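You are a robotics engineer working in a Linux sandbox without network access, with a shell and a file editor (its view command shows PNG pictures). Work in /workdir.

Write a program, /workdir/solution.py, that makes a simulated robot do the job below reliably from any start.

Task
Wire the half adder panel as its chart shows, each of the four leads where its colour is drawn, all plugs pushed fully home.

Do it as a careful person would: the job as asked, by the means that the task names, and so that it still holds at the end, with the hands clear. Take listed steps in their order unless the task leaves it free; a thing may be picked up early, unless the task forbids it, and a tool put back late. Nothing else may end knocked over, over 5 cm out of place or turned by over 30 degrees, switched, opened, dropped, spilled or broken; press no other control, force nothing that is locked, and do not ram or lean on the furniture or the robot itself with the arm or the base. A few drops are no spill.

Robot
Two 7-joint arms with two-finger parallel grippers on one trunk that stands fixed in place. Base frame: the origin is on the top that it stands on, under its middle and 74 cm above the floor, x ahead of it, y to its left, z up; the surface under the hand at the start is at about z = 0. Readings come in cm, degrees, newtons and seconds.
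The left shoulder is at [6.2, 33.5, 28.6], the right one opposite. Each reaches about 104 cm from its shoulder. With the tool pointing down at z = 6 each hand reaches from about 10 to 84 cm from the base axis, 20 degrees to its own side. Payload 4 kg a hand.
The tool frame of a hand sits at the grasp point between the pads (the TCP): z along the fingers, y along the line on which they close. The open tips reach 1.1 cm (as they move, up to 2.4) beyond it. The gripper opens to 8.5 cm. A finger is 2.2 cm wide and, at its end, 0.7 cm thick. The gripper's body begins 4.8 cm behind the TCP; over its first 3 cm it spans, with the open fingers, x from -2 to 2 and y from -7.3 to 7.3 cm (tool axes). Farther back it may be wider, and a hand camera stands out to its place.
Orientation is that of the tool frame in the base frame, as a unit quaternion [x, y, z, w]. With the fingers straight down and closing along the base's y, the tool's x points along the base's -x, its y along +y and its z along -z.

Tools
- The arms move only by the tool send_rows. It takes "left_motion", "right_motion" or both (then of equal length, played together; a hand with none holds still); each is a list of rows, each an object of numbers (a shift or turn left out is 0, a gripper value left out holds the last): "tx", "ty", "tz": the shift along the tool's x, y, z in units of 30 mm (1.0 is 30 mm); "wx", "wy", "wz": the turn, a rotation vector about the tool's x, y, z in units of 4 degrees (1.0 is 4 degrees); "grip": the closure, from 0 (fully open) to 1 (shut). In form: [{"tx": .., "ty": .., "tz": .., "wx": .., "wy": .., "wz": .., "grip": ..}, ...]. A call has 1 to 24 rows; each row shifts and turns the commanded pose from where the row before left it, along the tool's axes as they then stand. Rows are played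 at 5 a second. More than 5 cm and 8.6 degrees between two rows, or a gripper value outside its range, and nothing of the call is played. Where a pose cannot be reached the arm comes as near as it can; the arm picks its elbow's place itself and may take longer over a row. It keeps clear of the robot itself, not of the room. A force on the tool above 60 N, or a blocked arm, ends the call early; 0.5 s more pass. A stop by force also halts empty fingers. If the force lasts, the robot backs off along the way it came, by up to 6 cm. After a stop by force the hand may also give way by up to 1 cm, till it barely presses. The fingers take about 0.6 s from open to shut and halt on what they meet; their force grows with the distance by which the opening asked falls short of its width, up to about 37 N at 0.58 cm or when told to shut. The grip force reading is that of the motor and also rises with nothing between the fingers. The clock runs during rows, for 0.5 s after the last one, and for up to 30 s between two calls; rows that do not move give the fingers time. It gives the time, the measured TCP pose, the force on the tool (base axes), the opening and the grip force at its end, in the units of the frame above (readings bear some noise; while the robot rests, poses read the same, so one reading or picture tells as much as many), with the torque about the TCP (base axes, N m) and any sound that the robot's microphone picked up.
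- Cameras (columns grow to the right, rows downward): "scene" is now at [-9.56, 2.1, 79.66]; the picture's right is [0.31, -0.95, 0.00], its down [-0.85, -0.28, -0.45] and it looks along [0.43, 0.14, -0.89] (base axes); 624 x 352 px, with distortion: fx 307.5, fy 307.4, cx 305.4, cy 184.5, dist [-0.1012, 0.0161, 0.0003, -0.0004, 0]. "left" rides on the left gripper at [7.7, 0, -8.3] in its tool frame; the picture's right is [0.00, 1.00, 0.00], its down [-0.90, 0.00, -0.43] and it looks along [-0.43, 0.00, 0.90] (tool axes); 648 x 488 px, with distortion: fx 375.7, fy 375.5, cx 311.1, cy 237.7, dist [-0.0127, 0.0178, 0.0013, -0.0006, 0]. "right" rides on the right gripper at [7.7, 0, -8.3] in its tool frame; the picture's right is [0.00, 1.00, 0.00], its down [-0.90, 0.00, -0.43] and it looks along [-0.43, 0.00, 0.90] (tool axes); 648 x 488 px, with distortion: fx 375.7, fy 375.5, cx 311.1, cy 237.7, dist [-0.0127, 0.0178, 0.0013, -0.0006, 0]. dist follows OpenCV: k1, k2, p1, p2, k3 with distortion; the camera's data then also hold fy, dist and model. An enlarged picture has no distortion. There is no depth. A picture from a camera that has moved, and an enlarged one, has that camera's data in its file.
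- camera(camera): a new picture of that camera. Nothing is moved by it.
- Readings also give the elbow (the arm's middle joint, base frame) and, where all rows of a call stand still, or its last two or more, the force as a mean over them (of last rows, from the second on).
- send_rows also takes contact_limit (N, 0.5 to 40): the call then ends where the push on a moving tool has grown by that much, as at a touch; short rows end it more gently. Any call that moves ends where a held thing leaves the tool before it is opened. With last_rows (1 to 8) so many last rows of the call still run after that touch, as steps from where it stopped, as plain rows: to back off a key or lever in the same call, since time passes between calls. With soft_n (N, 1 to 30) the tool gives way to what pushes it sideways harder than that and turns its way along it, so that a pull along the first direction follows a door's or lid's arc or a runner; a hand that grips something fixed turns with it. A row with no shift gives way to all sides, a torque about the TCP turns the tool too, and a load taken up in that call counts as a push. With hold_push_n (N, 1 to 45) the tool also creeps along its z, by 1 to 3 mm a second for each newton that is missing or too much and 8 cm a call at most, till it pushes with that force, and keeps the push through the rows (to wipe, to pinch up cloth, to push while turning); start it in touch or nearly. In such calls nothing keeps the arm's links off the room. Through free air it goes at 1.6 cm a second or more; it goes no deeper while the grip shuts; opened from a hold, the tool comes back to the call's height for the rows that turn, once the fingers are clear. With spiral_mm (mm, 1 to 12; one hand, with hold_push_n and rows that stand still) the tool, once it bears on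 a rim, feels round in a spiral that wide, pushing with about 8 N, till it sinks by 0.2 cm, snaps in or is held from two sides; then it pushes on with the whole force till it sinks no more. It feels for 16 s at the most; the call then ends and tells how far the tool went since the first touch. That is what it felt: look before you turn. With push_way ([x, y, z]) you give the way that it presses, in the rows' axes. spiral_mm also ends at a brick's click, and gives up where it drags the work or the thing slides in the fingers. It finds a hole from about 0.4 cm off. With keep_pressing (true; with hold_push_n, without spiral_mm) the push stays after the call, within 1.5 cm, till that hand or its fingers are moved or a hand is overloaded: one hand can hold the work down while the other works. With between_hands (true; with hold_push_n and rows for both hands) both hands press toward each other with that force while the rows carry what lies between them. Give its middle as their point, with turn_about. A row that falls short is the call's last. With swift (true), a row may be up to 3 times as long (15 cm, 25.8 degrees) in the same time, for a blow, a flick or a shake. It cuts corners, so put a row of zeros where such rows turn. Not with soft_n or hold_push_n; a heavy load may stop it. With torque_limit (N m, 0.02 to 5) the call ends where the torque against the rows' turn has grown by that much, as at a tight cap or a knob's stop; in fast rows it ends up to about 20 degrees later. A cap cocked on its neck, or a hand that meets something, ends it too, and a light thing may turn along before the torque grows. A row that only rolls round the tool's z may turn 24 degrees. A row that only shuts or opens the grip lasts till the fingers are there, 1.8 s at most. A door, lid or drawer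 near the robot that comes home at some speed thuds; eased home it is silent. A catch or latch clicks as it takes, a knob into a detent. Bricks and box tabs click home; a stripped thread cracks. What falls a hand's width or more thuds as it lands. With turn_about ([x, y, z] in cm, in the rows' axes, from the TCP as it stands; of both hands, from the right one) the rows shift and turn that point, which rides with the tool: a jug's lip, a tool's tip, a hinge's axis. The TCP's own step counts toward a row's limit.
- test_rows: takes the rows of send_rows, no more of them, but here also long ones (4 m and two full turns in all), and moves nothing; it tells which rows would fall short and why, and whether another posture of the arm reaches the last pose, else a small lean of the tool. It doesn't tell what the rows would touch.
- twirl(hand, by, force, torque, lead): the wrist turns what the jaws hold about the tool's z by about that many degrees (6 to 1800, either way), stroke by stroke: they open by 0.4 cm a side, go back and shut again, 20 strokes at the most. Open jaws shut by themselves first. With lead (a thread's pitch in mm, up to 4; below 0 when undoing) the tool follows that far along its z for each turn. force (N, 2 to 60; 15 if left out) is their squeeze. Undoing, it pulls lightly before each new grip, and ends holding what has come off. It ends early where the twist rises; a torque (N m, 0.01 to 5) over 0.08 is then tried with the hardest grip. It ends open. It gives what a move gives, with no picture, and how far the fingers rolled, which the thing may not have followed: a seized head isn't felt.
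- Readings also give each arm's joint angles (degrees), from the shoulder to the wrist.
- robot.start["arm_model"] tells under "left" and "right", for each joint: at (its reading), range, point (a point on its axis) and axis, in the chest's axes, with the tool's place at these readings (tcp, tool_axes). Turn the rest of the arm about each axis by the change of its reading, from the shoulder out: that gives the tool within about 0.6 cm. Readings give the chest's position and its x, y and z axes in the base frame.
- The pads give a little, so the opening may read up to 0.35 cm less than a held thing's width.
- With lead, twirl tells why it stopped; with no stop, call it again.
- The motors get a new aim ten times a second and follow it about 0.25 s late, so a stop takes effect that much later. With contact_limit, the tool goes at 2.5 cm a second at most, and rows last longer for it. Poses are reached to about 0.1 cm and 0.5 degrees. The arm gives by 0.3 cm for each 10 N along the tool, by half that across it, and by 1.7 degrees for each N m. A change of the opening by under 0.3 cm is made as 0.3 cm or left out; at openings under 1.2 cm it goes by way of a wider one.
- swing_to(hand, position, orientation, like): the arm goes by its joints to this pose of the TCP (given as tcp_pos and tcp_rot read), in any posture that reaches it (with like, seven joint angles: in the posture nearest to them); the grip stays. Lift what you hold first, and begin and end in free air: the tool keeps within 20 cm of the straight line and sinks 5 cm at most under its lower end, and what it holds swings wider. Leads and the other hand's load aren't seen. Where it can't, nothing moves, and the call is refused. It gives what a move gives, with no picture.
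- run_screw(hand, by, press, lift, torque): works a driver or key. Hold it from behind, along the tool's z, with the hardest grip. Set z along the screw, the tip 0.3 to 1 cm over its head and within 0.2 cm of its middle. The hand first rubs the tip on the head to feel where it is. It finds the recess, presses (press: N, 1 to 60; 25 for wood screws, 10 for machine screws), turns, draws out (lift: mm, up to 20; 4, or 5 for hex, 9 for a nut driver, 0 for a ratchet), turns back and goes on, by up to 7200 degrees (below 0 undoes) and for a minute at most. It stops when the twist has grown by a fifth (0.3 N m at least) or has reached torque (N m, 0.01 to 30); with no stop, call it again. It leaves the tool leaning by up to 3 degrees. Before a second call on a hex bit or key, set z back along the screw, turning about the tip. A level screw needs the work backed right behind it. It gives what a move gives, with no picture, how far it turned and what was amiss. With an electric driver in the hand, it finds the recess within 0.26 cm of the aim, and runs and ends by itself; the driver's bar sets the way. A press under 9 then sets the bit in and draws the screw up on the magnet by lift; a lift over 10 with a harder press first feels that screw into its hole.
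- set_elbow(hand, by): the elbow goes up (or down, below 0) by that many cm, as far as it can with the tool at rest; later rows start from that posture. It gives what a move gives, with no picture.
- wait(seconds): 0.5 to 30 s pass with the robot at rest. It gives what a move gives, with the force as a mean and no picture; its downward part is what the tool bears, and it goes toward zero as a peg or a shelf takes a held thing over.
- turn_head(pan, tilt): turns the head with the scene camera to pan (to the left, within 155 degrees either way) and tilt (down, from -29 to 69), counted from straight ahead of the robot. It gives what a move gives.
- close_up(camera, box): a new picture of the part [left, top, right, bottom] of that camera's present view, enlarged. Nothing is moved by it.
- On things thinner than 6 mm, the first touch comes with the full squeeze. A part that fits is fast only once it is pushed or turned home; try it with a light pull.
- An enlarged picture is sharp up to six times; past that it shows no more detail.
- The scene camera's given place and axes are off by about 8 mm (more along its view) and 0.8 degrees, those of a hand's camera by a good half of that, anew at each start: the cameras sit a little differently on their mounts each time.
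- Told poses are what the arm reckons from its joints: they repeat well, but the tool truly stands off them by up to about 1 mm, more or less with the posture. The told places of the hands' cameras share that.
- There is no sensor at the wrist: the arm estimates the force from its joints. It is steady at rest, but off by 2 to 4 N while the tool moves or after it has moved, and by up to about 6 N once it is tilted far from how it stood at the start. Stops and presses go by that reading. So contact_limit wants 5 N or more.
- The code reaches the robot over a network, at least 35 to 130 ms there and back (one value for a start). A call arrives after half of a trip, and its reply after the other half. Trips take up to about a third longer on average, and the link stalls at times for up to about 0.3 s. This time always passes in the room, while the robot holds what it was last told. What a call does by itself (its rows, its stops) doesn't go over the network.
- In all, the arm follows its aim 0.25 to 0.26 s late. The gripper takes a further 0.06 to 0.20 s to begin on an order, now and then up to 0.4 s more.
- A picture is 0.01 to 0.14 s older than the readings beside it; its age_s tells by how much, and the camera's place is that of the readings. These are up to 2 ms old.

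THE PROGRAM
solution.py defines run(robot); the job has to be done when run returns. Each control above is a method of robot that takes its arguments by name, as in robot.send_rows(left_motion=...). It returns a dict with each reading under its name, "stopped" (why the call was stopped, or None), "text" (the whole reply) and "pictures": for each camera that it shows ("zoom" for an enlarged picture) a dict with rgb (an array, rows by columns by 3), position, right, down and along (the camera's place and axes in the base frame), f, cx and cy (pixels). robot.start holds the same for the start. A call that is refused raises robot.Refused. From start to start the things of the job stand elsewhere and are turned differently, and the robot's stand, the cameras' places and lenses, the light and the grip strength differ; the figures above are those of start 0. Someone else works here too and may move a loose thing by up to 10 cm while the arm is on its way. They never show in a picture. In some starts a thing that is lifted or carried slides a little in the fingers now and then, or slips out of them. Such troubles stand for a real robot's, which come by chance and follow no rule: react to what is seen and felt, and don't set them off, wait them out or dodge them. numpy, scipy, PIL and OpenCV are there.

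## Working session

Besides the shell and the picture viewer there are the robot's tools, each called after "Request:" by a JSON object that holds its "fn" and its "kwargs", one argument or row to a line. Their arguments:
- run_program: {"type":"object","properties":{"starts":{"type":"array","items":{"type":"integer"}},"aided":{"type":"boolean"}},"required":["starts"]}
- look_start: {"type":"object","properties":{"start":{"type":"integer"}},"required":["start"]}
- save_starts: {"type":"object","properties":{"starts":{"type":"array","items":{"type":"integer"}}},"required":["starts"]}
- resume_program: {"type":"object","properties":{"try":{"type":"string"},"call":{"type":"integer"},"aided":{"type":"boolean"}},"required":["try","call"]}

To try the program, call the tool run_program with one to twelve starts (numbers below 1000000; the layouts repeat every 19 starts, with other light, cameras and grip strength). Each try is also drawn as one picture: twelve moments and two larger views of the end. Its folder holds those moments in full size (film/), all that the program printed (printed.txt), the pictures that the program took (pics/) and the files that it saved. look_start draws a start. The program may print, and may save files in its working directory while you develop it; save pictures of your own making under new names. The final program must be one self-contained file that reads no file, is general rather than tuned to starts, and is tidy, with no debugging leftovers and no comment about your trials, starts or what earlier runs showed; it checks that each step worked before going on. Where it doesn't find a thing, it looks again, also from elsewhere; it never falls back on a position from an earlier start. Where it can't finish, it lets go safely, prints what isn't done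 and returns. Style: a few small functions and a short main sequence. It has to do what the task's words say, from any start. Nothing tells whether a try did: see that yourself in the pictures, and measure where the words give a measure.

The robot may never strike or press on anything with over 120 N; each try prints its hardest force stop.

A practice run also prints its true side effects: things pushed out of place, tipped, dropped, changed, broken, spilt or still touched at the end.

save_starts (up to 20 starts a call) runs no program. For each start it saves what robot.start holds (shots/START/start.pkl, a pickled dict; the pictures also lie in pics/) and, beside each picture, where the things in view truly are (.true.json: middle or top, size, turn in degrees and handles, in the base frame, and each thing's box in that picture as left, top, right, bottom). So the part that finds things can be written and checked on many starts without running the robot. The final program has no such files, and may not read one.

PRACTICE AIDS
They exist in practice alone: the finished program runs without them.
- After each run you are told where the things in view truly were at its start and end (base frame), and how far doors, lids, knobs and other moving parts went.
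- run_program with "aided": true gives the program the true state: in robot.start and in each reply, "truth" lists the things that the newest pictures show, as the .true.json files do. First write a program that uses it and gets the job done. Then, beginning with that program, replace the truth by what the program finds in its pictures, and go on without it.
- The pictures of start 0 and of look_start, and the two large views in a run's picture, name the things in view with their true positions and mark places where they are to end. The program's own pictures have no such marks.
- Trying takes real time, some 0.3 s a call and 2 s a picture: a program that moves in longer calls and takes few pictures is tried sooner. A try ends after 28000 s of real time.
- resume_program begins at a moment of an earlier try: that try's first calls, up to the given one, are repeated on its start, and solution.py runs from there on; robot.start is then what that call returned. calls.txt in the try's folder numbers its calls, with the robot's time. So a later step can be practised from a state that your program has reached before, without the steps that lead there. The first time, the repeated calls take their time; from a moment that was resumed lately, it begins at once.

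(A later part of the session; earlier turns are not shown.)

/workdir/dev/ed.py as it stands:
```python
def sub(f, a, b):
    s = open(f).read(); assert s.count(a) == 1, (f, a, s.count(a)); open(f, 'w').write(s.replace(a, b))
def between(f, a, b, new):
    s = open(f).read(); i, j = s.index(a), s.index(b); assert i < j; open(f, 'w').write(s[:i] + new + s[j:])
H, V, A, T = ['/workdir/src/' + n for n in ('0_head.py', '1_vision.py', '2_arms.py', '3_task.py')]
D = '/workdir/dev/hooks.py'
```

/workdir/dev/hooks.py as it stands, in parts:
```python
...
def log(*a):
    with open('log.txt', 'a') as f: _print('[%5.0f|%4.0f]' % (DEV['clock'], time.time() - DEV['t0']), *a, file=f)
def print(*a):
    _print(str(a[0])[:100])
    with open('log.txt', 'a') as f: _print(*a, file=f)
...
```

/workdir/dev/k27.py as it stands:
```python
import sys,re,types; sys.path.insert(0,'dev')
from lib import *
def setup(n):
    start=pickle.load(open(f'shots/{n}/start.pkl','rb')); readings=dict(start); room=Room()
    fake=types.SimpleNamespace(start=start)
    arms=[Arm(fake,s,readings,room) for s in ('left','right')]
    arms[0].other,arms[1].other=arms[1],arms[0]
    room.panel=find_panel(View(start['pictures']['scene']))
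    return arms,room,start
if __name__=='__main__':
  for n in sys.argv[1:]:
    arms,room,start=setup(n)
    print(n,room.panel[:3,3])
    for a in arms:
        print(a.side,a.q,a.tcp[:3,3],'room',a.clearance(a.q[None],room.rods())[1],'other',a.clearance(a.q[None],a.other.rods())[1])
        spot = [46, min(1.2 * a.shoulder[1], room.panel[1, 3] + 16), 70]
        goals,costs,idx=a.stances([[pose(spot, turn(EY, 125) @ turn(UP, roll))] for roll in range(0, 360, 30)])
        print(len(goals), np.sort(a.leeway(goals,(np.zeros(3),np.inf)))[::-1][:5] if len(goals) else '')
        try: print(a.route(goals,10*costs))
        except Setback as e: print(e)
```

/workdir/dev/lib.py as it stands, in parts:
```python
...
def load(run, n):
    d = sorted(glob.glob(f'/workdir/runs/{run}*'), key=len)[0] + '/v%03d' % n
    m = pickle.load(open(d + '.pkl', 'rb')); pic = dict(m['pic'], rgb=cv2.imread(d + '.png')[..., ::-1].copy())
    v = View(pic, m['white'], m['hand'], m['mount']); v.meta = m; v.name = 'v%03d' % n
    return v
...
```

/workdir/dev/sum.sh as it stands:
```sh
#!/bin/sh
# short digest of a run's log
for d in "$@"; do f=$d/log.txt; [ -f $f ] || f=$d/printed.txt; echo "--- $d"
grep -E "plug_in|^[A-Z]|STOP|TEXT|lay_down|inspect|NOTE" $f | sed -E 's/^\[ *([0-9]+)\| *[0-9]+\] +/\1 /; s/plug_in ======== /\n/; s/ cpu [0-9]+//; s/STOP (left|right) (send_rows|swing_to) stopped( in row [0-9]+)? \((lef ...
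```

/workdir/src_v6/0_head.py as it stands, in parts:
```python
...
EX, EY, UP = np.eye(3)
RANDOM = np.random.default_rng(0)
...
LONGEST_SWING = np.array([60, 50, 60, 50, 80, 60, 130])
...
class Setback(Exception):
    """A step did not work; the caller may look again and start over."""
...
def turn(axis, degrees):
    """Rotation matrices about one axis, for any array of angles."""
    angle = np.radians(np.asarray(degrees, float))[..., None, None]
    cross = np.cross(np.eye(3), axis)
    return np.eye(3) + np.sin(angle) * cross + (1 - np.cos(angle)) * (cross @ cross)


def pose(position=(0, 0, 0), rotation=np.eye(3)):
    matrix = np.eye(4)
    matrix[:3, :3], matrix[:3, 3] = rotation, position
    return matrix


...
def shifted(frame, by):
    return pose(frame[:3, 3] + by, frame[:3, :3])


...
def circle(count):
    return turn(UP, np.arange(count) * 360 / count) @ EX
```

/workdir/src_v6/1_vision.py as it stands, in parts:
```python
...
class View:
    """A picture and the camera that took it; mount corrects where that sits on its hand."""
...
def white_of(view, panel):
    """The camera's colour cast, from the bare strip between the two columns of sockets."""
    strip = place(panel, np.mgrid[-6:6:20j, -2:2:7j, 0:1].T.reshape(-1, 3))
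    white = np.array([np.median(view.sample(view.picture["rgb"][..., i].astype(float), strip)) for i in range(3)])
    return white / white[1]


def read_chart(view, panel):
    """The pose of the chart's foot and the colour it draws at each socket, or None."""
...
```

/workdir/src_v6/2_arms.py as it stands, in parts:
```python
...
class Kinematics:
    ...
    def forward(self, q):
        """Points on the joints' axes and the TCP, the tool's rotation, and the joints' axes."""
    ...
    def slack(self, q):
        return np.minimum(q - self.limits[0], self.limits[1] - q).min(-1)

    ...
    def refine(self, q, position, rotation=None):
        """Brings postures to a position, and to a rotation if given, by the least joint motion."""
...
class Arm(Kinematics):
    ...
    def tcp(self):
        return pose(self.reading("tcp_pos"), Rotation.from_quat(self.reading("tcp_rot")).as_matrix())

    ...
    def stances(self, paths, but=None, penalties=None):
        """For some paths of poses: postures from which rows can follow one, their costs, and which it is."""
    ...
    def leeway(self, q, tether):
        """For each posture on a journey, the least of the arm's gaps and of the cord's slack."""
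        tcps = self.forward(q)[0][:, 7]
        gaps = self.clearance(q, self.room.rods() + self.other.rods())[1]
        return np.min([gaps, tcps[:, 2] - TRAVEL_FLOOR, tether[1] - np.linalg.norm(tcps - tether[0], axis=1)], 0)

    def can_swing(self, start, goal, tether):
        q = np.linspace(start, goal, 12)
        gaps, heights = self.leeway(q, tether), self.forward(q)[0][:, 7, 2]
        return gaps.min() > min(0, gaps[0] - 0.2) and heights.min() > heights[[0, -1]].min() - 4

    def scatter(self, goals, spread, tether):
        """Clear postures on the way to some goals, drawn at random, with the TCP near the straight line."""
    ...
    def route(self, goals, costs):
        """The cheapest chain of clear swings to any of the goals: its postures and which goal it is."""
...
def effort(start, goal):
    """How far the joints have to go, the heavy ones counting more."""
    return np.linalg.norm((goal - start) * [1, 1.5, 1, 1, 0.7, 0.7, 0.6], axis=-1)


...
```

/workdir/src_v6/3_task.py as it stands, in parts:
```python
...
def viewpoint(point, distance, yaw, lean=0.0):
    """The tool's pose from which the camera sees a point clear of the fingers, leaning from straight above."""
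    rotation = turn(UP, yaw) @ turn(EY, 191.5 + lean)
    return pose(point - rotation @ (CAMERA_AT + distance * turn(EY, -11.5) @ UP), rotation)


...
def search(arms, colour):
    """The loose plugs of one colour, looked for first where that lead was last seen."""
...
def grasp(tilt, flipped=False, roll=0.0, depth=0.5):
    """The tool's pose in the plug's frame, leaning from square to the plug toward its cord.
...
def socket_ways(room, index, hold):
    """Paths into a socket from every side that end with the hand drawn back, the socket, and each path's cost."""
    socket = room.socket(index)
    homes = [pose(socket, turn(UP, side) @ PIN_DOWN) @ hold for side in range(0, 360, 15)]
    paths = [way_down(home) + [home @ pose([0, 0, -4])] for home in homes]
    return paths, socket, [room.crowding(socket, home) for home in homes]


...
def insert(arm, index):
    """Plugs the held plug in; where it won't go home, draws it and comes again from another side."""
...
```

```bash
cd /workdir; dev/sum.sh runs/023_start17 runs/023_start37 runs/023_start21; grep -n -B12 -A8 "no clear way\|was stopped" runs/023_start17/log.txt | cut -c1-220 | head -120
```

```text
--- runs/023_start17

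red 4|176 snap|189 rise -0.02 (0.0)|
red 0|261 sweep|295 snap|308 rise 0.01 (0.0)|
yellow 1|442 snap|452 rise 0.00 (0.0)|
blue 5|XOR lower: the left arm has no clear way|
blue 5|XOR lower: the left arm has no clear way|
blue 5|539 STOP the arm was blocked (upper arm on something outside)|XOR lower: the left arm was stopped: stopped (left hand): the arm was blocked (upper arm o|
blue 5|598 hoist|648 snap|660 rise -0.02 (0.0)|
blue 2|770 snap|781 rise 0.00 (0.0)|
yellow 6|876 snap|886 rise 0.00 (0.0)|
green 7|976 snap|988 rise 0.01 (0.0)|
green 3|1045 ref|1045 ref|1062 sweep|1090 snap|1101 rise 0.01 (0.0)|1107 inspect|1116 undone [0] true [0. 0. 0. 0. 0. 0. 0. 0.]|
red 0|1116 take_seated 0|1149 rise -0.00 (0.0)|1156 inspect|1164 undone [] true [0. 0. 0. 0. 0. 0. 0. 0.]|All eight plugs are home.|
--- runs/023_start37
64 reach|
red 4|176 snap|183 rise -0.03 (0.0)|
red 0|263 sweep|302 snap|312 rise -0.04 (0.0)|
yellow 1|333 reach|359 ref|389 lay_down |A lower: no yellow plug lies so that it can be plugged in|
yellow 1|A lower: no yellow plug lies so that it can be plugged in|
yellow 1|A lower: no yellow plug lies so that it can be plugged in|
yellow 1|826 hoist|857 ref|859 ref|863 ref|903 snap|915 rise -0.05 (0.0)|
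blue 5|1012 snap|1027 rise -0.06 (0.0)|
blue 2|1095 ref|1113 sweep|1163 rise 0.47 (0.5)|1177 snap|1191 rise -0.04 (0.0)|
yellow 6|1212 reach|1309 snap|1323 rise -0.02 (0.0)|
green 7|1388 lay_down |1518 rise 0.40 (0.4)|1530 snap|1544 rise -0.01 (0.0)|
green 3|1624 sweep|1629 reach|1631 reach|1654 snap|1672 rise -0.04 (0.0)|1674 reach|1679 inspect|1689 undone [] true [0. 0. 0. 0. 0. 0. 0. 0.]|All eight plugs are home.|
--- runs/023_start21

red 4|194 snap|210 rise -0.00 (0.0)|
red 0|276 STOP the held thing left the tool|A upper: the right arm was stopped: stopped (right hand): the held thing left the tool|
red 0|308 take_seated 4|327 draw_out|329 pop|332 hoist|376 snap|391 rise 0.01 (0.0)|471 sweep|505 snap|525 rise 0.02 (0.0)|
yellow 1|652 rise 0.58 (0.6)|681 rise 0.50 (0.5)|697 snap|711 rise 0.12 (0.1)|
blue 5|798 sweep|825 snap|836 rise 0.03 (0.0)|
blue 2|902 ref|902 ref|968 rise 0.71 (0.7)|999 rise 0.66 (0.7)|1002 draw_out|1007 ref|1007 ref|1007 ref|1011 ref|1011 ref|1038 sweep|1125 rise nan (nan)|B upper: the fingers did not close on a plug in the socket|
blue 2|1218 lay_down |1332 sweep|1396 rise 0.21 (0.2)|1415 snap|1426 rise 0.20 (0.2)|1428 draw_out|1430 pop|1449 sweep|1474 STOP touch|1512 rise 0.65 (0.7)|1542 rise 0.63 (0.6)|1545 draw_out|B upper: the plug does not go home|1549 lay_down |1549 ref|1561 ref|1561 ref|1563 ref|1565 ref|
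blue 2|1678 lay_down |1699 STOP the held thing left the tool|1709 STOP touch|1797 lay_down |1804 STOP touch|1905 STOP touch|1925 rise nan (nan)|B upper: the fingers did not close on a plug in the socket|
blue 2|2011 lay_down |2088 STOP touch|2112 sweep|2142 snap|2151 rise 0.01 (0.0)|
yellow 6|2234 sweep|2263 snap|2275 rise 0.05 (0.0)|
green 7|2358 sweep|2385 snap|2395 rise 0.03 (0.0)|
green 3|2465 ref|2465 ref|2465 ref|2484 sweep|2497 STOP touch|2512 snap|2523 rise 0.03 (0.0)|2530 inspect|2539 undone [1, 5] true [0.  0.1 0.  0.  0.  0.1 0.  0. ]|
yellow 1|2539 take_seated 1|2567 rise -0.00 (0.0)|
blue 5|2573 take_seated 5|2595 rise 0.02 (0.0)|
84-[  438| 642]  entered True [ 0.   -0.04 -0.69] F [ 0.5 -0.7  3.8]
85-[  442| 649]   TEXT heard: snap snap
86-[  445| 657]  bear 33 n 7 F [-0.6 -3.3 31.4] tcp [34.69 15.32  6.34]
87-[  452| 671] NOTE rise 0.00 (0.0) v066
88-[  452| 671]   tail 0.01
89-[  452| 671]  release c=[34.64 17.    4.45] yaw=-22.2 tilt=1.5 F [ 0.2 -0.1 -1.2]
90-[  458| 678]  withdrawn F [-1.4 -0.1 -0.7]
91-[  458| 678] plug_in ======== blue 5 cpu 72
92-[  463| 685]  travel left n 631 i 28 q [ 96.  27.  81.  91. 142. -86. -87.] tcp [34.  -0.3 32.3]
93-[  474| 702]  travel left n 740 i 14 q [ 136.   20.   96.  108.  139.  -64. -118.] tcp [20.4 -7.5 30.8]
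94-[  486| 719]  travel left n 467 i 33 q [ 110.   27.  107.  102.  153.  -86. -104.] tcp [32.4 13.2 32.9]
95-[  492| 728]  find v073 blue ['c=[15.32 32.62  0.75] yaw=-82.8 tilt=91.3', 'c=[14.87 36.8   0.5 ] yaw=-84.9 tilt=89.8']  TRUE [15.0, 36.8, 0.6] -84.0 90; [15.4, 32.8, 0.6] -84.0 90
96:XOR lower: the left arm has no clear way
97-[  495| 732]  withdrawn F [-0.6  0.4  1.2]
98-[  495| 732] plug_in ======== blue 5 cpu 84
99-[  500| 739]  travel left n 206 i 33 q [ 83.  38. 126. 109. 149. -96. -57.] tcp [32.4 29.2 32.8]
100-[  507| 749]  find v076 blue ['c=[15.12 32.79  0.61] yaw=-84.0 tilt=89.9', 'c=[14.87 36.78  0.63] yaw=-82.0 tilt=90.3']  TRUE [15.0, 36.8, 0.6] -84.0 90; [15.4, 32.8, 0.6] -84.0 90
101:XOR lower: the left arm has no clear way
102-[  511| 753]  withdrawn F [-1.3  0.6 -0.4]
103-[  511| 753] plug_in ======== blue 5 cpu 89
104-[  514| 757]  travel left n 206 i 30 q [ 83.  38. 126. 109. 149. -96. -43.] tcp [32.5 29.2 32.9]
105-[  520| 769]  find v079 blue ['c=[15.29 32.75  0.61] yaw=-81.0 tilt=89.9', 'c=[14.76 36.75  0.6 ] yaw=-82.7 tilt=89.1']  TRUE [15.0, 36.8, 0.6] -84.0 90; [15.4, 32.8, 0.6] -84.0 90
106-[  530| 780]   swing off [160.5   15.8  140.83 108.98 149.72 -42.69 -16.81] [152.   18.3 136.2 109.  143.8 -45.5 -11.4]
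107-[  539| 787]   STOP left swing_to stopped (left hand): the arm was blocked (upper arm on something outside); the commanded pose is now the measured one [ 70.1  -9.   17.2 128.3  69.8  44.8 -87.1] [44.6  16.1  36.31]
108-[  539| 787]   swing off [154.56  69.74 157.   134.31  47.94  34.37 -94.59] [ 70.1  -9.   17.2 128.3  69.8  44.8 -87.1]
109:XOR lower: the left arm was stopped: stopped (left hand): the arm was blocked (upper arm on something outside); the commanded pose is now the measured one
110-[  540| 787]  withdrawn F [ 0.  -1.6 -1.5]
111-[  540| 787] plug_in ======== blue 5 cpu 96
112-[  546| 795]  travel left n 206 i 5 q [  68.    1.    7.  110.   10.   88. -153.] tcp [20.5 17.6 30.8]
113-[  552| 804]  find v082 blue ['c=[14.77 36.92  0.59] yaw=-85.1 tilt=89.9', 'c=[15.16 32.95  0.61] yaw=-82.7 tilt=90.2']  TRUE [15.0, 36.8, 0.6] -84.0 90; [15.4, 32.8, 0.6] -84.0 90
114-[  562| 817]  travel left n 63 i 7 q [  -8.  -31.  -30.  120.   -5.   94. -122.] tcp [12.5 26.3 32.9]
115-[  568| 826]  fit ['v085', 'v086', 'v087'] [0.79 0.91 0.91] c=[15.31 32.83  0.89] yaw=-83.5 tilt=90.9 d [0.31 0.1  0.05] [-2.4  0.9]  TRUE [15.4, 32.8, 0.6] -84.0 90
116-[  568| 826]  fit ['v085', 'v086', 'v087'] [0.81 0.85 0.87] c=[14.87 36.8   0.8 ] yaw=-83.8 tilt=90.3 d [ 0.2   0.05 -0.19] [-1.1  0.2]  TRUE [15.0, 36.8, 0.6] -84.0 90
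117-[  568| 831]  plan_pick -> ('left', 'c=[15.34 32.84  0.61] yaw=-83.5 tilt=90.0')
```

```bash
cd /workdir; cat > dev/k32.py <<'EOF'
# build a set of route cases
import sys; sys.path.insert(0,'dev')
from k27 import *
rng=np.random.default_rng(1)
cases=[]
for n in (32,17,13,5,9,0):
    arms,room,start=setup(n)
    pic=start['pictures']['scene']; panel=room.panel
    ch=read_chart(View(pic,white_of(View(pic),panel)),panel)
    if ch: room.chart=shifted(ch[0], -panel[:3, 3] * [1, 1, 0])
    a,b=arms
    # other arm parked
    spot=[46,1.2*b.shoulder[1],70]
    g,c,i=b.stances([[pose(spot, turn(EY, 125) @ turn(UP, roll))] for roll in range(0, 360, 30)])
    qb=g[np.argmin(c)]
    pools=[]
    for x,y in ((-6,-19),(-6,16),(-17,17),(3,0)):
        above=np.clip(panel[:3,3]*[1,1,0]+[x,y,0],[17,-99,0],panel[:3,3]+[8,19,0])
        paths = [[viewpoint(above + size * corner, 42, yaw, lean) for corner in circle(3)] for size in (-6, 6) for yaw in (-105, -90, -75, 75, 90, 105) for lean in (-10, 0, 10)]
        pools.append(a.stances(paths))
    for idx in (0,3,7): pools.append(a.stances(*socket_ways(room,idx,grasp(45))))
    spot = [46, min(1.2 * a.shoulder[1], room.panel[1, 3] + 16), 70]
    pools.append(a.stances([[pose(spot, turn(EY, 125) @ turn(UP, roll))] for roll in range(0, 360, 30)]))
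    pools=[p for p in pools if len(p[0])]
    print(n,panel[:3,3],room.chart is not None,[len(p[0]) for p in pools])
    cases.append((n,room.panel,room.chart,b.q,a.q,pools[-1][0],10*pools[-1][1]))
    for k in range(8):
        p,q=[pools[j] for j in rng.choice(len(pools),2,replace=False)]
        s=p[0][np.argsort(p[1])[rng.integers(min(len(p[0]),30))]]
        t=q[0][np.argsort(q[1])[rng.integers(len(q[0]))]]
        near=effort(t,q[0])<50
        cases.append((n,room.panel,room.chart,qb,s,q[0][near],q[1][near]))
pickle.dump(cases,open('dev/routes.pkl','wb'))
EOF
python dev/k32.py
cat > dev/k33.py <<'EOF'
import sys; sys.path.insert(0,'dev')
from k27 import *
cases=pickle.load(open('dev/routes.pkl','rb'))
S={}
res=[]
sel=[int(x) for x in sys.argv[1].split(',')] if len(sys.argv)>1 else range(len(cases))
for k in sel:
    n,panel,chart,qb,s,goals,costs=cases[k]
    if n not in S: S[n]=setup(n)
    arms,room,start=S[n]; a,b=arms; room.chart=chart
    a.readings['left_joint angles']=s; a.readings['right_joint angles']=qb
    P,T,_=a.forward(np.array(s)); a.readings['left_tcp_pos']=P[7]; a.readings['left_tcp_rot']=Rotation.from_matrix(T).as_quat()
    t=time.time()
    try:
        w,i=a.route(goals,costs); ch=np.vstack([s,w]); r=(len(w),round(effort(ch[:-1],ch[1:]).sum()),round(a.forward(w)[0][:,3,0].min()))
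    except Setback: r=None
    res.append((k,n,r,round(time.time()-t,1)))
    print(res[-1],end=' ',flush=True)
print(); print('fails',sum(r[2] is None for r in res),'of',len(res),'time',sum(r[3] for r in res))
EOF
python dev/k33.py
```

```text
32 [32.19 12.3   3.4 ] True [628, 191, 72, 668, 217, 391, 375, 250]
17 [34.05 13.07  3.4 ] True [640, 227, 76, 719, 281, 385, 386, 259]
13 [30.99 13.4   3.4 ] False [621, 201, 77, 639, 170, 323, 324, 257]
5 [34.6  13.18  3.4 ] True [654, 228, 81, 729, 281, 386, 386, 259]
9 [32.19 13.07  3.4 ] True [627, 206, 75, 676, 251, 389, 370, 259]
0 [32.63 12.63  3.4 ] True [629, 210, 72, 676, 260, 394, 375, 259]
(0, 32, (3, 184, -3), 3.5) (1, 32, (2, 109, 18), 0.1) (2, 32, (2, 149, -2), 0.1) (3, 32, (4, 253, 12), 0.1) (4, 32, (2, 168, 12), 0.7) (5, 32, (5, 329, -21), 0.1) (6, 32, (2, 83, -1), 1.0) (7, 32, (1, 81, 17), 0.1) (8, 32, (2, 104, -22), 0.1) (9, 17, (2, 138, -5), 0.1) (10, 17, (2, 114, 2), 0.1) (11, 17, (4, 265, 6), 0.1) (12, 17, None, 0.2) (13, 17, (4, 237, 7), 0.1) (14, 17, (2, 165, -17), 1.7) (15, 17, (4, 307, -3), 0.1) (16, 17, (2, 161, -1), 0.1) (17, 17, (3, 226, 9), 0.1) (18, 13, (3, 156, -5), 0.1) (19, 13, None, 0.2) (20, 13, (3, 194, 14), 0.1) (21, 13, (5, 313, -17), 0.1) (22, 13, (4, 304, 8), 0.1) (23, 13, None, 0.2) (24, 13, (2, 160, 5), 0.1) (25, 13, None, 0.2) (26, 13, None, 0.2) (27, 5, (1, 64, -5), 0.1) (28, 5, (2, 196, -10), 0.1) (29, 5, (4, 370, -12), 0.2) (30, 5, (2, 139, 21), 0.1) (31, 5, None, 0.3) (32, 5, (3, 193, -9), 0.1) (33, 5, (2, 164, 14), 0.4) (34, 5, (4, 290, 7), 0.1) (35, 5, (5, 364, -1), 0.3) (36, 9, (2, 99, -5), 0.2) (37, 9, (3, 208, 2), 0.1) (38, 9, (2, 143, 5), 0.1) (39, 9, (3, 183, 7), 0.1) (40, 9, (3, 238, 1), 0.2) (41, 9, (3, 275, 6), 0.2) (42, 9, (2, 159, -17), 0.1) (43, 9, (2, 122, -3), 0.1) (44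, 9, (3, 286, -6), 1.3) (45, 0, (2, 88, -5), 0.1) (46, 0, (3, 243, -7), 2.7) (47, 0, (2, 169, -17), 0.4) (48, 0, (4, 297, -10), 0.1) (49, 0, (2, 105, 18), 0.1) (50, 0, None, 0.2) (51, 0, (2, 134, 1), 0.1) (52, 0, (2, 166, 2), 1.1) (53, 0, (2, 129, -5), 0.1) 
fails 7 of 54 time 18.7
```

```bash
cd /workdir; grep -h "swing off" runs/01[5-9]*/log.txt runs/02*/log.txt | cut -c1-150 | head -40; echo; grep -h "NOTE refused" runs/023*/log.txt | cut -c14-220 | awk 'NR%3==0' | head -30; python - <<'EOF'
import re,glob,numpy as np
Q=[]
for f in glob.glob('/workdir/runs/023*/log.txt'):
    for l in open(f):
        m=re.search(r'travel (left|right) .* q \[(.*?)\]',l)
        if m: Q.append([float(x) for x in m.group(2).split()])
Q=np.abs(Q); print(len(Q)); print(np.percentile(Q,[1,50,95,99,100],axis=0).round())
EOF
```

```text
[  149| 178]   swing off [ 55.45  -1.56   0.13 103.03  -0.51  77.13  19.8 ] [ 47.2  -1.3  -8.  102.8  -0.7  77.   20. ]
[ 1225|1792]   swing off [ 39.52  -3.17   0.13 105.64  -1.38  76.95  65.96] [ 31.   -2.9  -8.  105.3  -1.8  76.9  66.4]
[ 1049|1498]   swing off [52.28  1.85  0.12 99.51 -0.59 77.27 22.94] [43.6  2.2 -8.9 99.1 -0.3 77.5 22.6]
[  382| 465]   swing off [ 29.76  -1.48   0.13 105.08  -8.74  68.49  48.01] [ 38.6  -1.6   9.1 105.2  -8.8  68.7  48.2]
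[  358| 593]   swing off [  60.94   -0.94    0.11  105.67    5.64   85.36 -151.83] [  50.9   -0.7  -10.   105.5    5.7   85.2 -151.8]
[ 1276|1894]   swing off [ 63.66  46.98  13.31  76.05 -43.27  39.28  63.13] [ 58.7  46.8   9.1  76.3 -43.1  42.9  72.6]
[ 1293|1917]   swing off [ 25.98  -1.75   0.16 104.31  -1.42  76.82  64.45] [ 37.8  -2.2  11.6 104.7  -1.   76.7  64.1]
[ 1758|3103]   swing off [ 11.07  -0.9  -28.89 102.34 -14.16  66.22  52.69] [ 19.4  -1.2 -20.6 102.7 -14.2  66.1  52.5]
[  369| 674]   swing off [ 56.23  36.12  -7.32 106.73 111.51   3.57  -3.5 ] [ 54.8  36.3  -9.6 106.5 101.8   4.9   6.8]
[  378| 694]   swing off [ 32.02  48.5  -26.98  89.78 139.27 -15.42 -97.89] [ 33.6  47.7 -23.6  90.2 131.  -16.8 -90.9]
[  553| 928]   swing off [-109.73  -21.7  -130.48   90.28    0.87   88.22 -126.03] [-104.9  -24.2 -122.3   90.    -2.1   88.6 -122.4]
[ 1139|1774]   swing off [ 56.85   2.95   0.08 101.7   -9.18  67.9   51.19] [ 48.3   3.3  -9.1 101.3  -8.5  67.9  50.5]
[ 1365|2131]   swing off [ 18.67   0.58   3.99  79.99  -2.34  92.91 -70.96] [  9.5   0.8  -5.6  79.8  -2.   92.9 -71.3]
[ 1792|2825]   swing off [ 26.23  -1.65   0.15 104.21  -1.19  76.51  49.19] [ 38.   -2.2  11.8 104.7  -0.9  76.3  48.8]
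[  429| 682]   swing off [ 11.84   2.31 -31.96 100.79   0.32  84.98 -83.67] [ 21.2   2.  -22.1 100.9  -0.2  85.2 -82.9]
[  368| 546]   swing off [ 33.88  -1.45  -2.02  95.51 -18.48  73.09  50.7 ] [ 43.5  -1.9   7.5  96.  -18.4  72.9  50.8]
[  530| 780]   swing off [160.5   15.8  140.83 108.98 149.72 -42.69 -16.81] [152.   18.3 136.2 109.  143.8 -45.5 -11.4]
[  539| 787]   swing off [154.56  69.74 157.   134.31  47.94  34.37 -94.59] [ 70.1  -9.   17.2 128.3  69.8  44.8 -87.1]
[ 1472|2280]   swing off [ 49.52   2.69   0.09 107.77 -20.66  58.75  64.63] [ 39.9   3.  -10.2 107.4 -19.8  58.5  63.7]
[  467| 664]   swing off [ 89.91  -0.75   0.16 110.02   6.94  50.1  -18.31] [ 80.7  -0.6  -9.  109.9   6.8  49.8 -18.1]
[ 1262|1835]   swing off [-157.22  -17.54 -149.85   99.64  137.27  -97.07  135.54] [-150.8  -19.1 -140.9   99.2  135.7  -99.6  137.9]
[  276| 415]   swing off [77.98 47.44  0.04 83.82 67.22 34.61 78.85] [ 58.   46.6  -7.3  76.   26.3  51.4 105.7]
[ 1278|2081]   swing off [ 53.06   0.52   0.09 103.85 -14.85  59.04  42.78] [ 40.9   1.  -12.1 103.4 -14.7  59.2  42.7]
[ 1699|2797]   swing off [ 71.29  38.4   31.18  89.27 -22.39  58.59 -93.87] [ 73.4  44.4  22.8  76.7 -15.   57.2 -79.1]
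[  473| 732]   swing off [44.48  8.51  0.09 93.17 -1.11 77.24 45.75] [59.5 24.4 -3.  96.  21.4 54.7 44.8]
[  491| 768]   swing off [ 25.98  -1.44   0.14 103.97  -1.52  77.17  79.41] [ 38.9  -1.8  13.  104.3  -1.3  77.2  79.3]
[ 1691|2475]   swing off [  44.93    2.37    6.76  135.17   88.23  -19.22 -119.86] [  33.8    2.7   -5.   135.    87.6  -18.4 -119.4]
[  842|1094]   swing off [  59.76    0.3     0.12  109.11    5.59   91.41 -165.51] [  50.9    0.3   -9.   109.     5.7   91.3 -165.5]
[  349| 476]   swing off [  18.86   -1.9    -9.3    76.97  -10.49   94.12 -147.09] [  27.5   -2.    -0.8   77.1  -10.5   94.2 -147.3]
[ 1075|1700]   swing off [-13.86   3.53   0.11 119.54 -12.71 105.61 -13.85] [ -4.9   3.3   9.7 119.8 -12.8 105.8 -13.4]

NOTE refused swing_to was refused: it found no way there; nothing moved [  53.   17.  -20.  139.   76.   13. -100.] [ 20.  22.   0. 127. 137. -46. -45.]
NOTE refused swing_to was refused: it found no way there; nothing moved [ -57.   -5. -100.  141.   91.   -7.   93.] [-16.  18. -65. 140.  35.  -8.  20.]
NOTE refused swing_to was refused: it found no way there; nothing moved [-43. -20. -72. 139. 104. -29.  80.] [ -5.   8. -55. 138.  88.  -4.  71.]
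NOTE refused swing_to was refused: it found no way there; nothing moved [ 69.  56.  -1.  56. -15.  37.  28.] [ 66.  39.  -0. 103.  39.  -9. 147.]
NOTE refused swing_to was refused: it found no way there; nothing moved [81. 43. -0. 97. 88. 25. 66.] [ 59.  41.   0.  99.  87. -21. 116.]
NOTE refused swing_to was refused: it found no way there; nothing moved [  83.   46.   -3.   84. -120.  -41.  -99.] [ 78.  45.   3.  90. -93.  -7. -24.]
NOTE refused swing_to was refused: it found no way there; nothing moved [  77.   43.   -2.   88. -113.  -17.  -15.] [ 55.  54. -16.  73. -50.  29.  65.]
NOTE refused swing_to was refused: it found no way there; nothing moved [ 13.  24.  -5. 124. -33.  51. 140.] [ 27.  30. -36. 132.  42.  70.  10.]
NOTE refused swing_to was refused: it found no way there; nothing moved [  64.   51.   -9.   78. -107.  -27.   92.] [ 59.  42.   4.  96. -96.   4.  37.]
NOTE refused swing_to was refused: it found no way there; nothing moved [  34.    3.   -5.  135.   88.  -18. -119.] [  54.   14.   -7.  119.   35.   36. -130.]
NOTE refused swing_to was refused: it found no way there; nothing moved [  68.   26.   -4.  121.   57.   15. -106.] [ 50.  25.  23. 124. 111. -38. -62.]
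NOTE refused swing_to was refused: it found no way there; nothing moved [ -5.  22.  -6. 134. 124. -47. -23.] [ 19.  17. -33. 135. 103.  12. -40.]
NOTE refused swing_to was refused: it found no way there; nothing moved [ 66.  53. -14.  74. -41.  17.  40.] [ 58.  44. -14.  94. -82.   8. -75.]
745
[[  4.   0.   0.  39.   0.  13.   3.]
 [ 49.  22.   2.  94.  14.  73.  65.]
 [ 88.  53.  30. 125. 115.  94. 157.]
 [112.  64. 102. 132. 159. 106. 163.]
 [151.  69. 156. 137. 167. 111. 168.]]
```

```bash
cd /workdir; cat > dev/k34.py <<'EOF'
import sys; sys.path.insert(0,'dev')
from k27 import *
cases=pickle.load(open('dev/routes.pkl','rb'))
for k in (12,19,23,25,26,31,50):
    n,panel,chart,qb,s,goals,costs=cases[k]
    arms,room,start=setup(n); a,b=arms; room.chart=chart
    a.readings['left_joint angles']=s; a.readings['right_joint angles']=qb
    T=(np.zeros(3),np.inf)
    print(k,s.round(),a.leeway(s[None],T),len(goals),goals[0].round(),a.leeway(goals,T).max())
print(a.limits)
EOF
python dev/k34.py
```

```text
12 [ 37.  44. -14.  94.  16.  89.   1.] [3.24] 19 [-135.  -39.  121.   66. -146. -103.    8.] 3.2584316567725944
19 [  28.   20.  -24.   82.   17.   87. -129.] [3.24] 31 [-140.  -46.  119.  130.   55.   89.   -8.] 3.2613661055541074
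23 [ 46.  15. -33.  88.   8.  78.  11.] [3.24] 17 [-145.  -60.  101.  130. -124. -105.  159.] 3.2589746594088256
25 [  93.   15.   28.   86.   -7.   82. -154.] [3.24] 38 [118.  31. 118. 106. 151. -90. -71.] 3.2539390486705146
26 [  80.   39.    0.  104. -152.  -76. -157.] [3.23] 13 [-39. -17. -24.  68. 163. -73.  68.] 3.2396086094092533
31 [ 27.  55. -12.  68.  15. 103.   4.] [3.24] 12 [-149.  -61.  120.   89. -134. -108.  166.] 3.259252239642735
50 [ -19.  -33.  -38.  119.   -9.   94. -119.] [3.24] 10 [-72. -11. -64. 106. 168. -80. -65.] 3.24627736931435
[[-175. -126. -175.    2. -175. -117. -175.]
 [ 175.  126.  175.  145.  175.  117.  175.]]
```

```bash
cd /workdir; cat >> dev/k32.py <<'EOF'
# the two real cases, several times
arms,room,start=setup(17); a,b=arms
c17=[c for c in cases if c[0]==17][1]; room.chart=c17[2]
above=np.clip([15.3,32.6,0.7],[17,-99,0],room.panel[:3,3]+[8,19,0])
paths = [[viewpoint(above + size * corner, 42, yaw, lean) for corner in circle(3)] for size in (-6, 6) for yaw in (-105, -90, -75, 75, 90, 105) for lean in (-10, 0, 10)]
g,c,i=a.stances(paths); print(len(g))
for k in range(5): cases.append((17,room.panel,room.chart,c17[3],np.array([83,38,126,109,149,-96,-57.]),g,c))
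for k in range(5): cases.append((17,room.panel,room.chart,c17[3],np.array([110,27,107,102,153,-86,-104.]),g,c))
for k in range(10): cases.append(cases[0])
pickle.dump(cases,open('dev/routes.pkl','wb'))
EOF
python dev/k32.py >/dev/null; python dev/k33.py 54,55,56,57,58,59,60,61,62,63,64,65,66,67,68,69,70,71,72,73
```

```text
(54, 17, None, 0.2) (55, 17, None, 0.3) (56, 17, None, 0.2) (57, 17, None, 0.2) (58, 17, None, 0.2) (59, 17, (4, 288, -25), 0.1) (60, 17, None, 0.3) (61, 17, (5, 288, -29), 0.2) (62, 17, None, 0.3) (63, 17, None, 0.3) (64, 32, None, 4.3) (65, 32, (3, 174, -3), 3.8) (66, 32, None, 3.9) (67, 32, (3, 178, -3), 3.0) (68, 32, (3, 196, -6), 3.8) (69, 32, (3, 173, -3), 3.8) (70, 32, None, 4.3) (71, 32, None, 4.4) (72, 32, (3, 173, -3), 3.5) (73, 32, (3, 201, -3), 4.2) 
fails 12 of 20 time 41.3
```

```bash
cd /workdir; cat > dev/e40.py <<'EOF'
import sys; sys.path.insert(0,'dev')
from ed import *
between(A, "    def scatter(self", "    # Moving", '''    def scatter(self, goals, spread, tether):
        """Clear postures on the way to some goals, drawn at random; with little spread, the TCP is near the straight line."""
        ends = RANDOM.choice(goals, 500)
        share, bend = RANDOM.random((500, 1)), spread * RANDOM.random((500, 1))
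        line = (1 - share) * self.tcp[:3, 3] + share * self.forward(ends)[0][:, 7]
        q = (1 - share) * self.q + share * ends + bend * RANDOM.normal(0, 25, (500, 7))
        q = np.vstack([self.refine(q, line + bend * RANDOM.normal([0, 0, 6], 6, (500, 3))), q[:500 * (spread > 1)]])
        return q[(self.slack(q) > 3) & (np.abs(q[:, 1]) < 60) & (self.leeway(q, tether) > 0.3)]

    def route(self, goals, costs):
        """The cheapest chain of clear swings to any of the goals: its postures and which goal it is."""
        ranking = np.argsort(costs + effort(self.q, goals))
        for spread in (0.5, 1, 1.3, 1.6, 2, 2) if len(goals) else ():
            chosen = ranking[:int(30 * spread ** 3) + 2]
            tether = self.tether(goals[chosen], spread ** 4)
            nodes = np.vstack([goals[chosen], self.scatter(goals[chosen], spread, tether), self.q])
            # Short swings are likelier to be clear, so they are favoured more after each failure.
            links = 25 + 40 * (effort(nodes[:, None], nodes) / 40) ** max(1, spread ** 2 / 1.3)
            links *= (np.abs(nodes[:, None] - nodes) < LONGEST_SWING).all(-1)
            for _ in range(100):
                totals, before = dijkstra(csr_matrix(links), indices=len(nodes) - 1, return_predecessors=True)
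                chain = [np.argmin(totals[:len(chosen)] + costs[chosen])]
                while before[chain[0]] >= 0:
                    chain.insert(0, before[chain[0]])
                if len(chain) == 1:
                    break
                blocked = [(a, b) for a, b in zip(chain, chain[1:]) if not self.can_swing(nodes[a], nodes[b], tether)]
                if not blocked:
                    return nodes[chain[1:]], chosen[chain[-1]]
                links[tuple(zip(*blocked))] = 0
        raise Setback(f"the {self.side} arm has no clear way")

''')
EOF
python dev/e40.py; python dev/k33.py
```

```text
(0, 32, None, 5.0) (1, 32, (2, 109, 11), 0.1) (2, 32, (2, 149, -2), 0.1) (3, 32, (4, 254, 9), 0.1) (4, 32, (2, 168, 16), 0.9) (5, 32, (5, 308, -18), 0.1) (6, 32, (2, 84, 7), 1.5) (7, 32, (1, 81, 17), 0.1) (8, 32, (2, 104, -22), 0.1) (9, 17, (2, 138, -5), 0.1) (10, 17, (2, 114, 2), 0.1) (11, 17, (4, 263, 10), 0.1) (12, 17, None, 0.5) (13, 17, (3, 192, 8), 0.2) (14, 17, (2, 166, -17), 1.9) (15, 17, (4, 310, -8), 0.1) (16, 17, (3, 179, -6), 0.1) (17, 17, (3, 230, 8), 0.1) (18, 13, (3, 156, -5), 0.1) (19, 13, None, 0.6) (20, 13, (3, 194, 14), 0.1) (21, 13, (6, 307, -17), 0.1) (22, 13, (4, 306, 7), 0.1) (23, 13, None, 3.4) (24, 13, (2, 160, 2), 0.1) (25, 13, (4, 180, 6), 0.2) (26, 13, (5, 307, -3), 0.2) (27, 5, (1, 64, -5), 0.1) (28, 5, (2, 195, -10), 0.1) (29, 5, (4, 315, -10), 0.2) (30, 5, (2, 139, 7), 0.1) (31, 5, None, 3.8) (32, 5, (3, 193, -9), 0.2) (33, 5, (2, 164, 13), 0.2) (34, 5, (4, 287, 7), 0.1) (35, 5, (4, 260, 0), 0.2) (36, 9, (2, 99, -5), 0.2) (37, 9, (3, 211, 2), 0.1) (38, 9, (2, 142, 3), 0.1) (39, 9, (3, 179, 4), 0.1) (40, 9, (4, 243, -4), 1.7) (41, 9, (3, 277, 6), 0.1) (42, 9, (2, 159, -17), 0.1) (43, 9, (2, 122, -3), 0.1) (44, 9, (4, 294, -3), 1.0) (45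, 0, (2, 88, -5), 0.2) (46, 0, (3, 226, -4), 3.4) (47, 0, (2, 169, -17), 0.4) (48, 0, (4, 297, -10), 0.1) (49, 0, (2, 105, 22), 0.1) (50, 0, (4, 193, -14), 0.2) (51, 0, (2, 134, 1), 0.1) (52, 0, (2, 160, 8), 1.0) (53, 0, (2, 130, -4), 0.1) (54, 17, (4, 183, -4), 0.1) (55, 17, (4, 202, -13), 0.2) (56, 17, (4, 193, -13), 0.2) (57, 17, (4, 192, -13), 0.2) (58, 17, (4, 196, -13), 0.2) (59, 17, (4, 183, -13), 0.2) (60, 17, (3, 172, -5), 0.2) (61, 17, (4, 180, -13), 0.2) (62, 17, (4, 179, -13), 0.2) (63, 17, (3, 173, -6), 0.2) (64, 32, None, 5.2) (65, 32, None, 5.3) (66, 32, None, 6.2) (67, 32, None, 5.2) (68, 32, (7, 204, -1), 3.5) (69, 32, None, 5.3) (70, 32, (6, 188, -3), 4.1) (71, 32, (6, 246, -5), 4.1) (72, 32, None, 5.4) (73, 32, None, 5.3) 
fails 12 of 74 time 81.7
```

```bash
cd /workdir; cat > dev/e41.py <<'EOF'
import sys; sys.path.insert(0,'dev')
from ed import *
between(A, "    def route(self", "    # Moving", '''    def cheapest_chain(self, nodes, links, costs, tether):
        """The cheapest chain of clear swings from the last node to one of the first, which have costs; or None."""
        for _ in range(100):
            totals, before = dijkstra(csr_matrix(links), indices=len(nodes) - 1, return_predecessors=True)
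            chain = [np.argmin(totals[:len(costs)] + costs)]
            while before[chain[0]] >= 0:
                chain.insert(0, before[chain[0]])
            blocked = [(a, b) for a, b in zip(chain, chain[1:]) if not self.can_swing(nodes[a], nodes[b], tether)]
            if not blocked:
                return chain[1:]
            links[tuple(zip(*blocked))] = 0
        return None

    def route(self, goals, costs):
        """The postures on a clear way to one of the goals, and which goal that is."""
        for spread in (0.5, 1, 1.3, 1.6, 2, 2, 2) if len(goals) else ():
            chosen = np.argsort(costs + effort(self.q, goals))[:int(30 * spread ** 3) + 2]
            tether = self.tether(goals[chosen], spread ** 4)
            nodes = np.vstack([goals[chosen], self.scatter(goals[chosen], spread, tether), self.q])
            links = (effort(nodes[:, None], nodes) + 25) * (np.abs(nodes[:, None] - nodes) < LONGEST_SWING).all(-1)
            if chain := self.cheapest_chain(nodes, links, costs[chosen], tether):
                return nodes[chain], chosen[chain[-1]]
            # The next round favours goals with the shoulder turned another way.
            costs = costs + 50 * spread ** 4 * (np.abs(goals - goals[chosen[0]])[:, :3].max(1) < 90)
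        raise Setback(f"the {self.side} arm has no clear way")

''')
EOF
python dev/e41.py; python dev/k33.py
```

```text
(0, 32, (3, 171, -3), 3.1) (1, 32, (2, 109, 18), 0.1) (2, 32, (2, 149, -2), 0.1) (3, 32, (4, 253, 12), 0.1) (4, 32, (2, 168, 12), 0.7) (5, 32, (5, 329, -21), 0.1) (6, 32, (2, 83, -1), 0.9) (7, 32, (1, 81, 17), 0.1) (8, 32, (2, 104, -22), 0.1) (9, 17, (2, 138, -5), 0.1) (10, 17, (2, 114, 2), 0.1) (11, 17, (4, 265, 6), 0.1) (12, 17, None, 0.4) (13, 17, (3, 192, 8), 0.2) (14, 17, (2, 166, -17), 1.7) (15, 17, (4, 310, -8), 0.1) (16, 17, (3, 179, -6), 0.1) (17, 17, (3, 230, 8), 0.1) (18, 13, (3, 156, -5), 0.1) (19, 13, None, 0.5) (20, 13, (3, 194, 14), 0.1) (21, 13, (4, 307, -16), 0.1) (22, 13, (4, 310, 6), 0.1) (23, 13, None, 2.7) (24, 13, (2, 160, 3), 0.1) (25, 13, (3, 186, 7), 0.3) (26, 13, (4, 308, -3), 0.2) (27, 5, (1, 64, -5), 0.0) (28, 5, (2, 195, -10), 0.1) (29, 5, (3, 293, -5), 0.2) (30, 5, (2, 139, 15), 0.1) (31, 5, None, 4.7) (32, 5, (3, 194, -9), 0.1) (33, 5, (2, 164, 14), 0.2) (34, 5, (3, 290, 6), 0.1) (35, 5, (3, 260, 0), 0.2) (36, 9, (2, 99, -5), 0.1) (37, 9, (3, 208, 1), 0.1) (38, 9, (2, 141, 3), 0.1) (39, 9, (3, 182, 5), 0.1) (40, 9, (4, 267, -4), 1.6) (41, 9, (4, 265, 6), 0.1) (42, 9, (2, 158, -15), 0.1) (43, 9, (2, 122, -3), 0.1) (44, 9, (3, 280, 1), 0.2) (45, 0, (2, 91, -5), 0.2) (46, 0, (3, 243, 0), 4.0) (47, 0, (2, 169, -17), 0.4) (48, 0, (4, 297, -10), 0.1) (49, 0, (2, 105, 19), 0.1) (50, 0, (4, 193, -13), 0.2) (51, 0, (2, 135, -1), 0.1) (52, 0, (2, 166, 6), 1.6) (53, 0, (2, 129, -5), 0.1) (54, 17, (4, 284, -15), 0.2) (55, 17, (4, 195, -13), 0.2) (56, 17, (4, 193, -13), 0.2) (57, 17, (4, 259, -2), 0.2) (58, 17, (4, 194, -13), 0.2) (59, 17, (3, 181, -13), 0.2) (60, 17, (3, 254, -2), 0.2) (61, 17, (3, 179, -6), 0.2) (62, 17, (3, 185,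 -6), 0.2) (63, 17, (3, 270, -2), 0.2) (64, 32, (3, 173, -3), 3.4) (65, 32, (3, 178, -3), 3.3) (66, 32, (3, 171, -3), 3.1) (67, 32, (3, 174, -3), 3.1) (68, 32, (3, 175, -3), 2.9) (69, 32, (3, 174, -3), 2.9) (70, 32, (3, 171, -3), 3.1) (71, 32, (3, 169, -3), 3.7) (72, 32, (3, 173, -3), 3.3) (73, 32, (3, 169, -3), 3.0) 
fails 4 of 74 time 61.2
```

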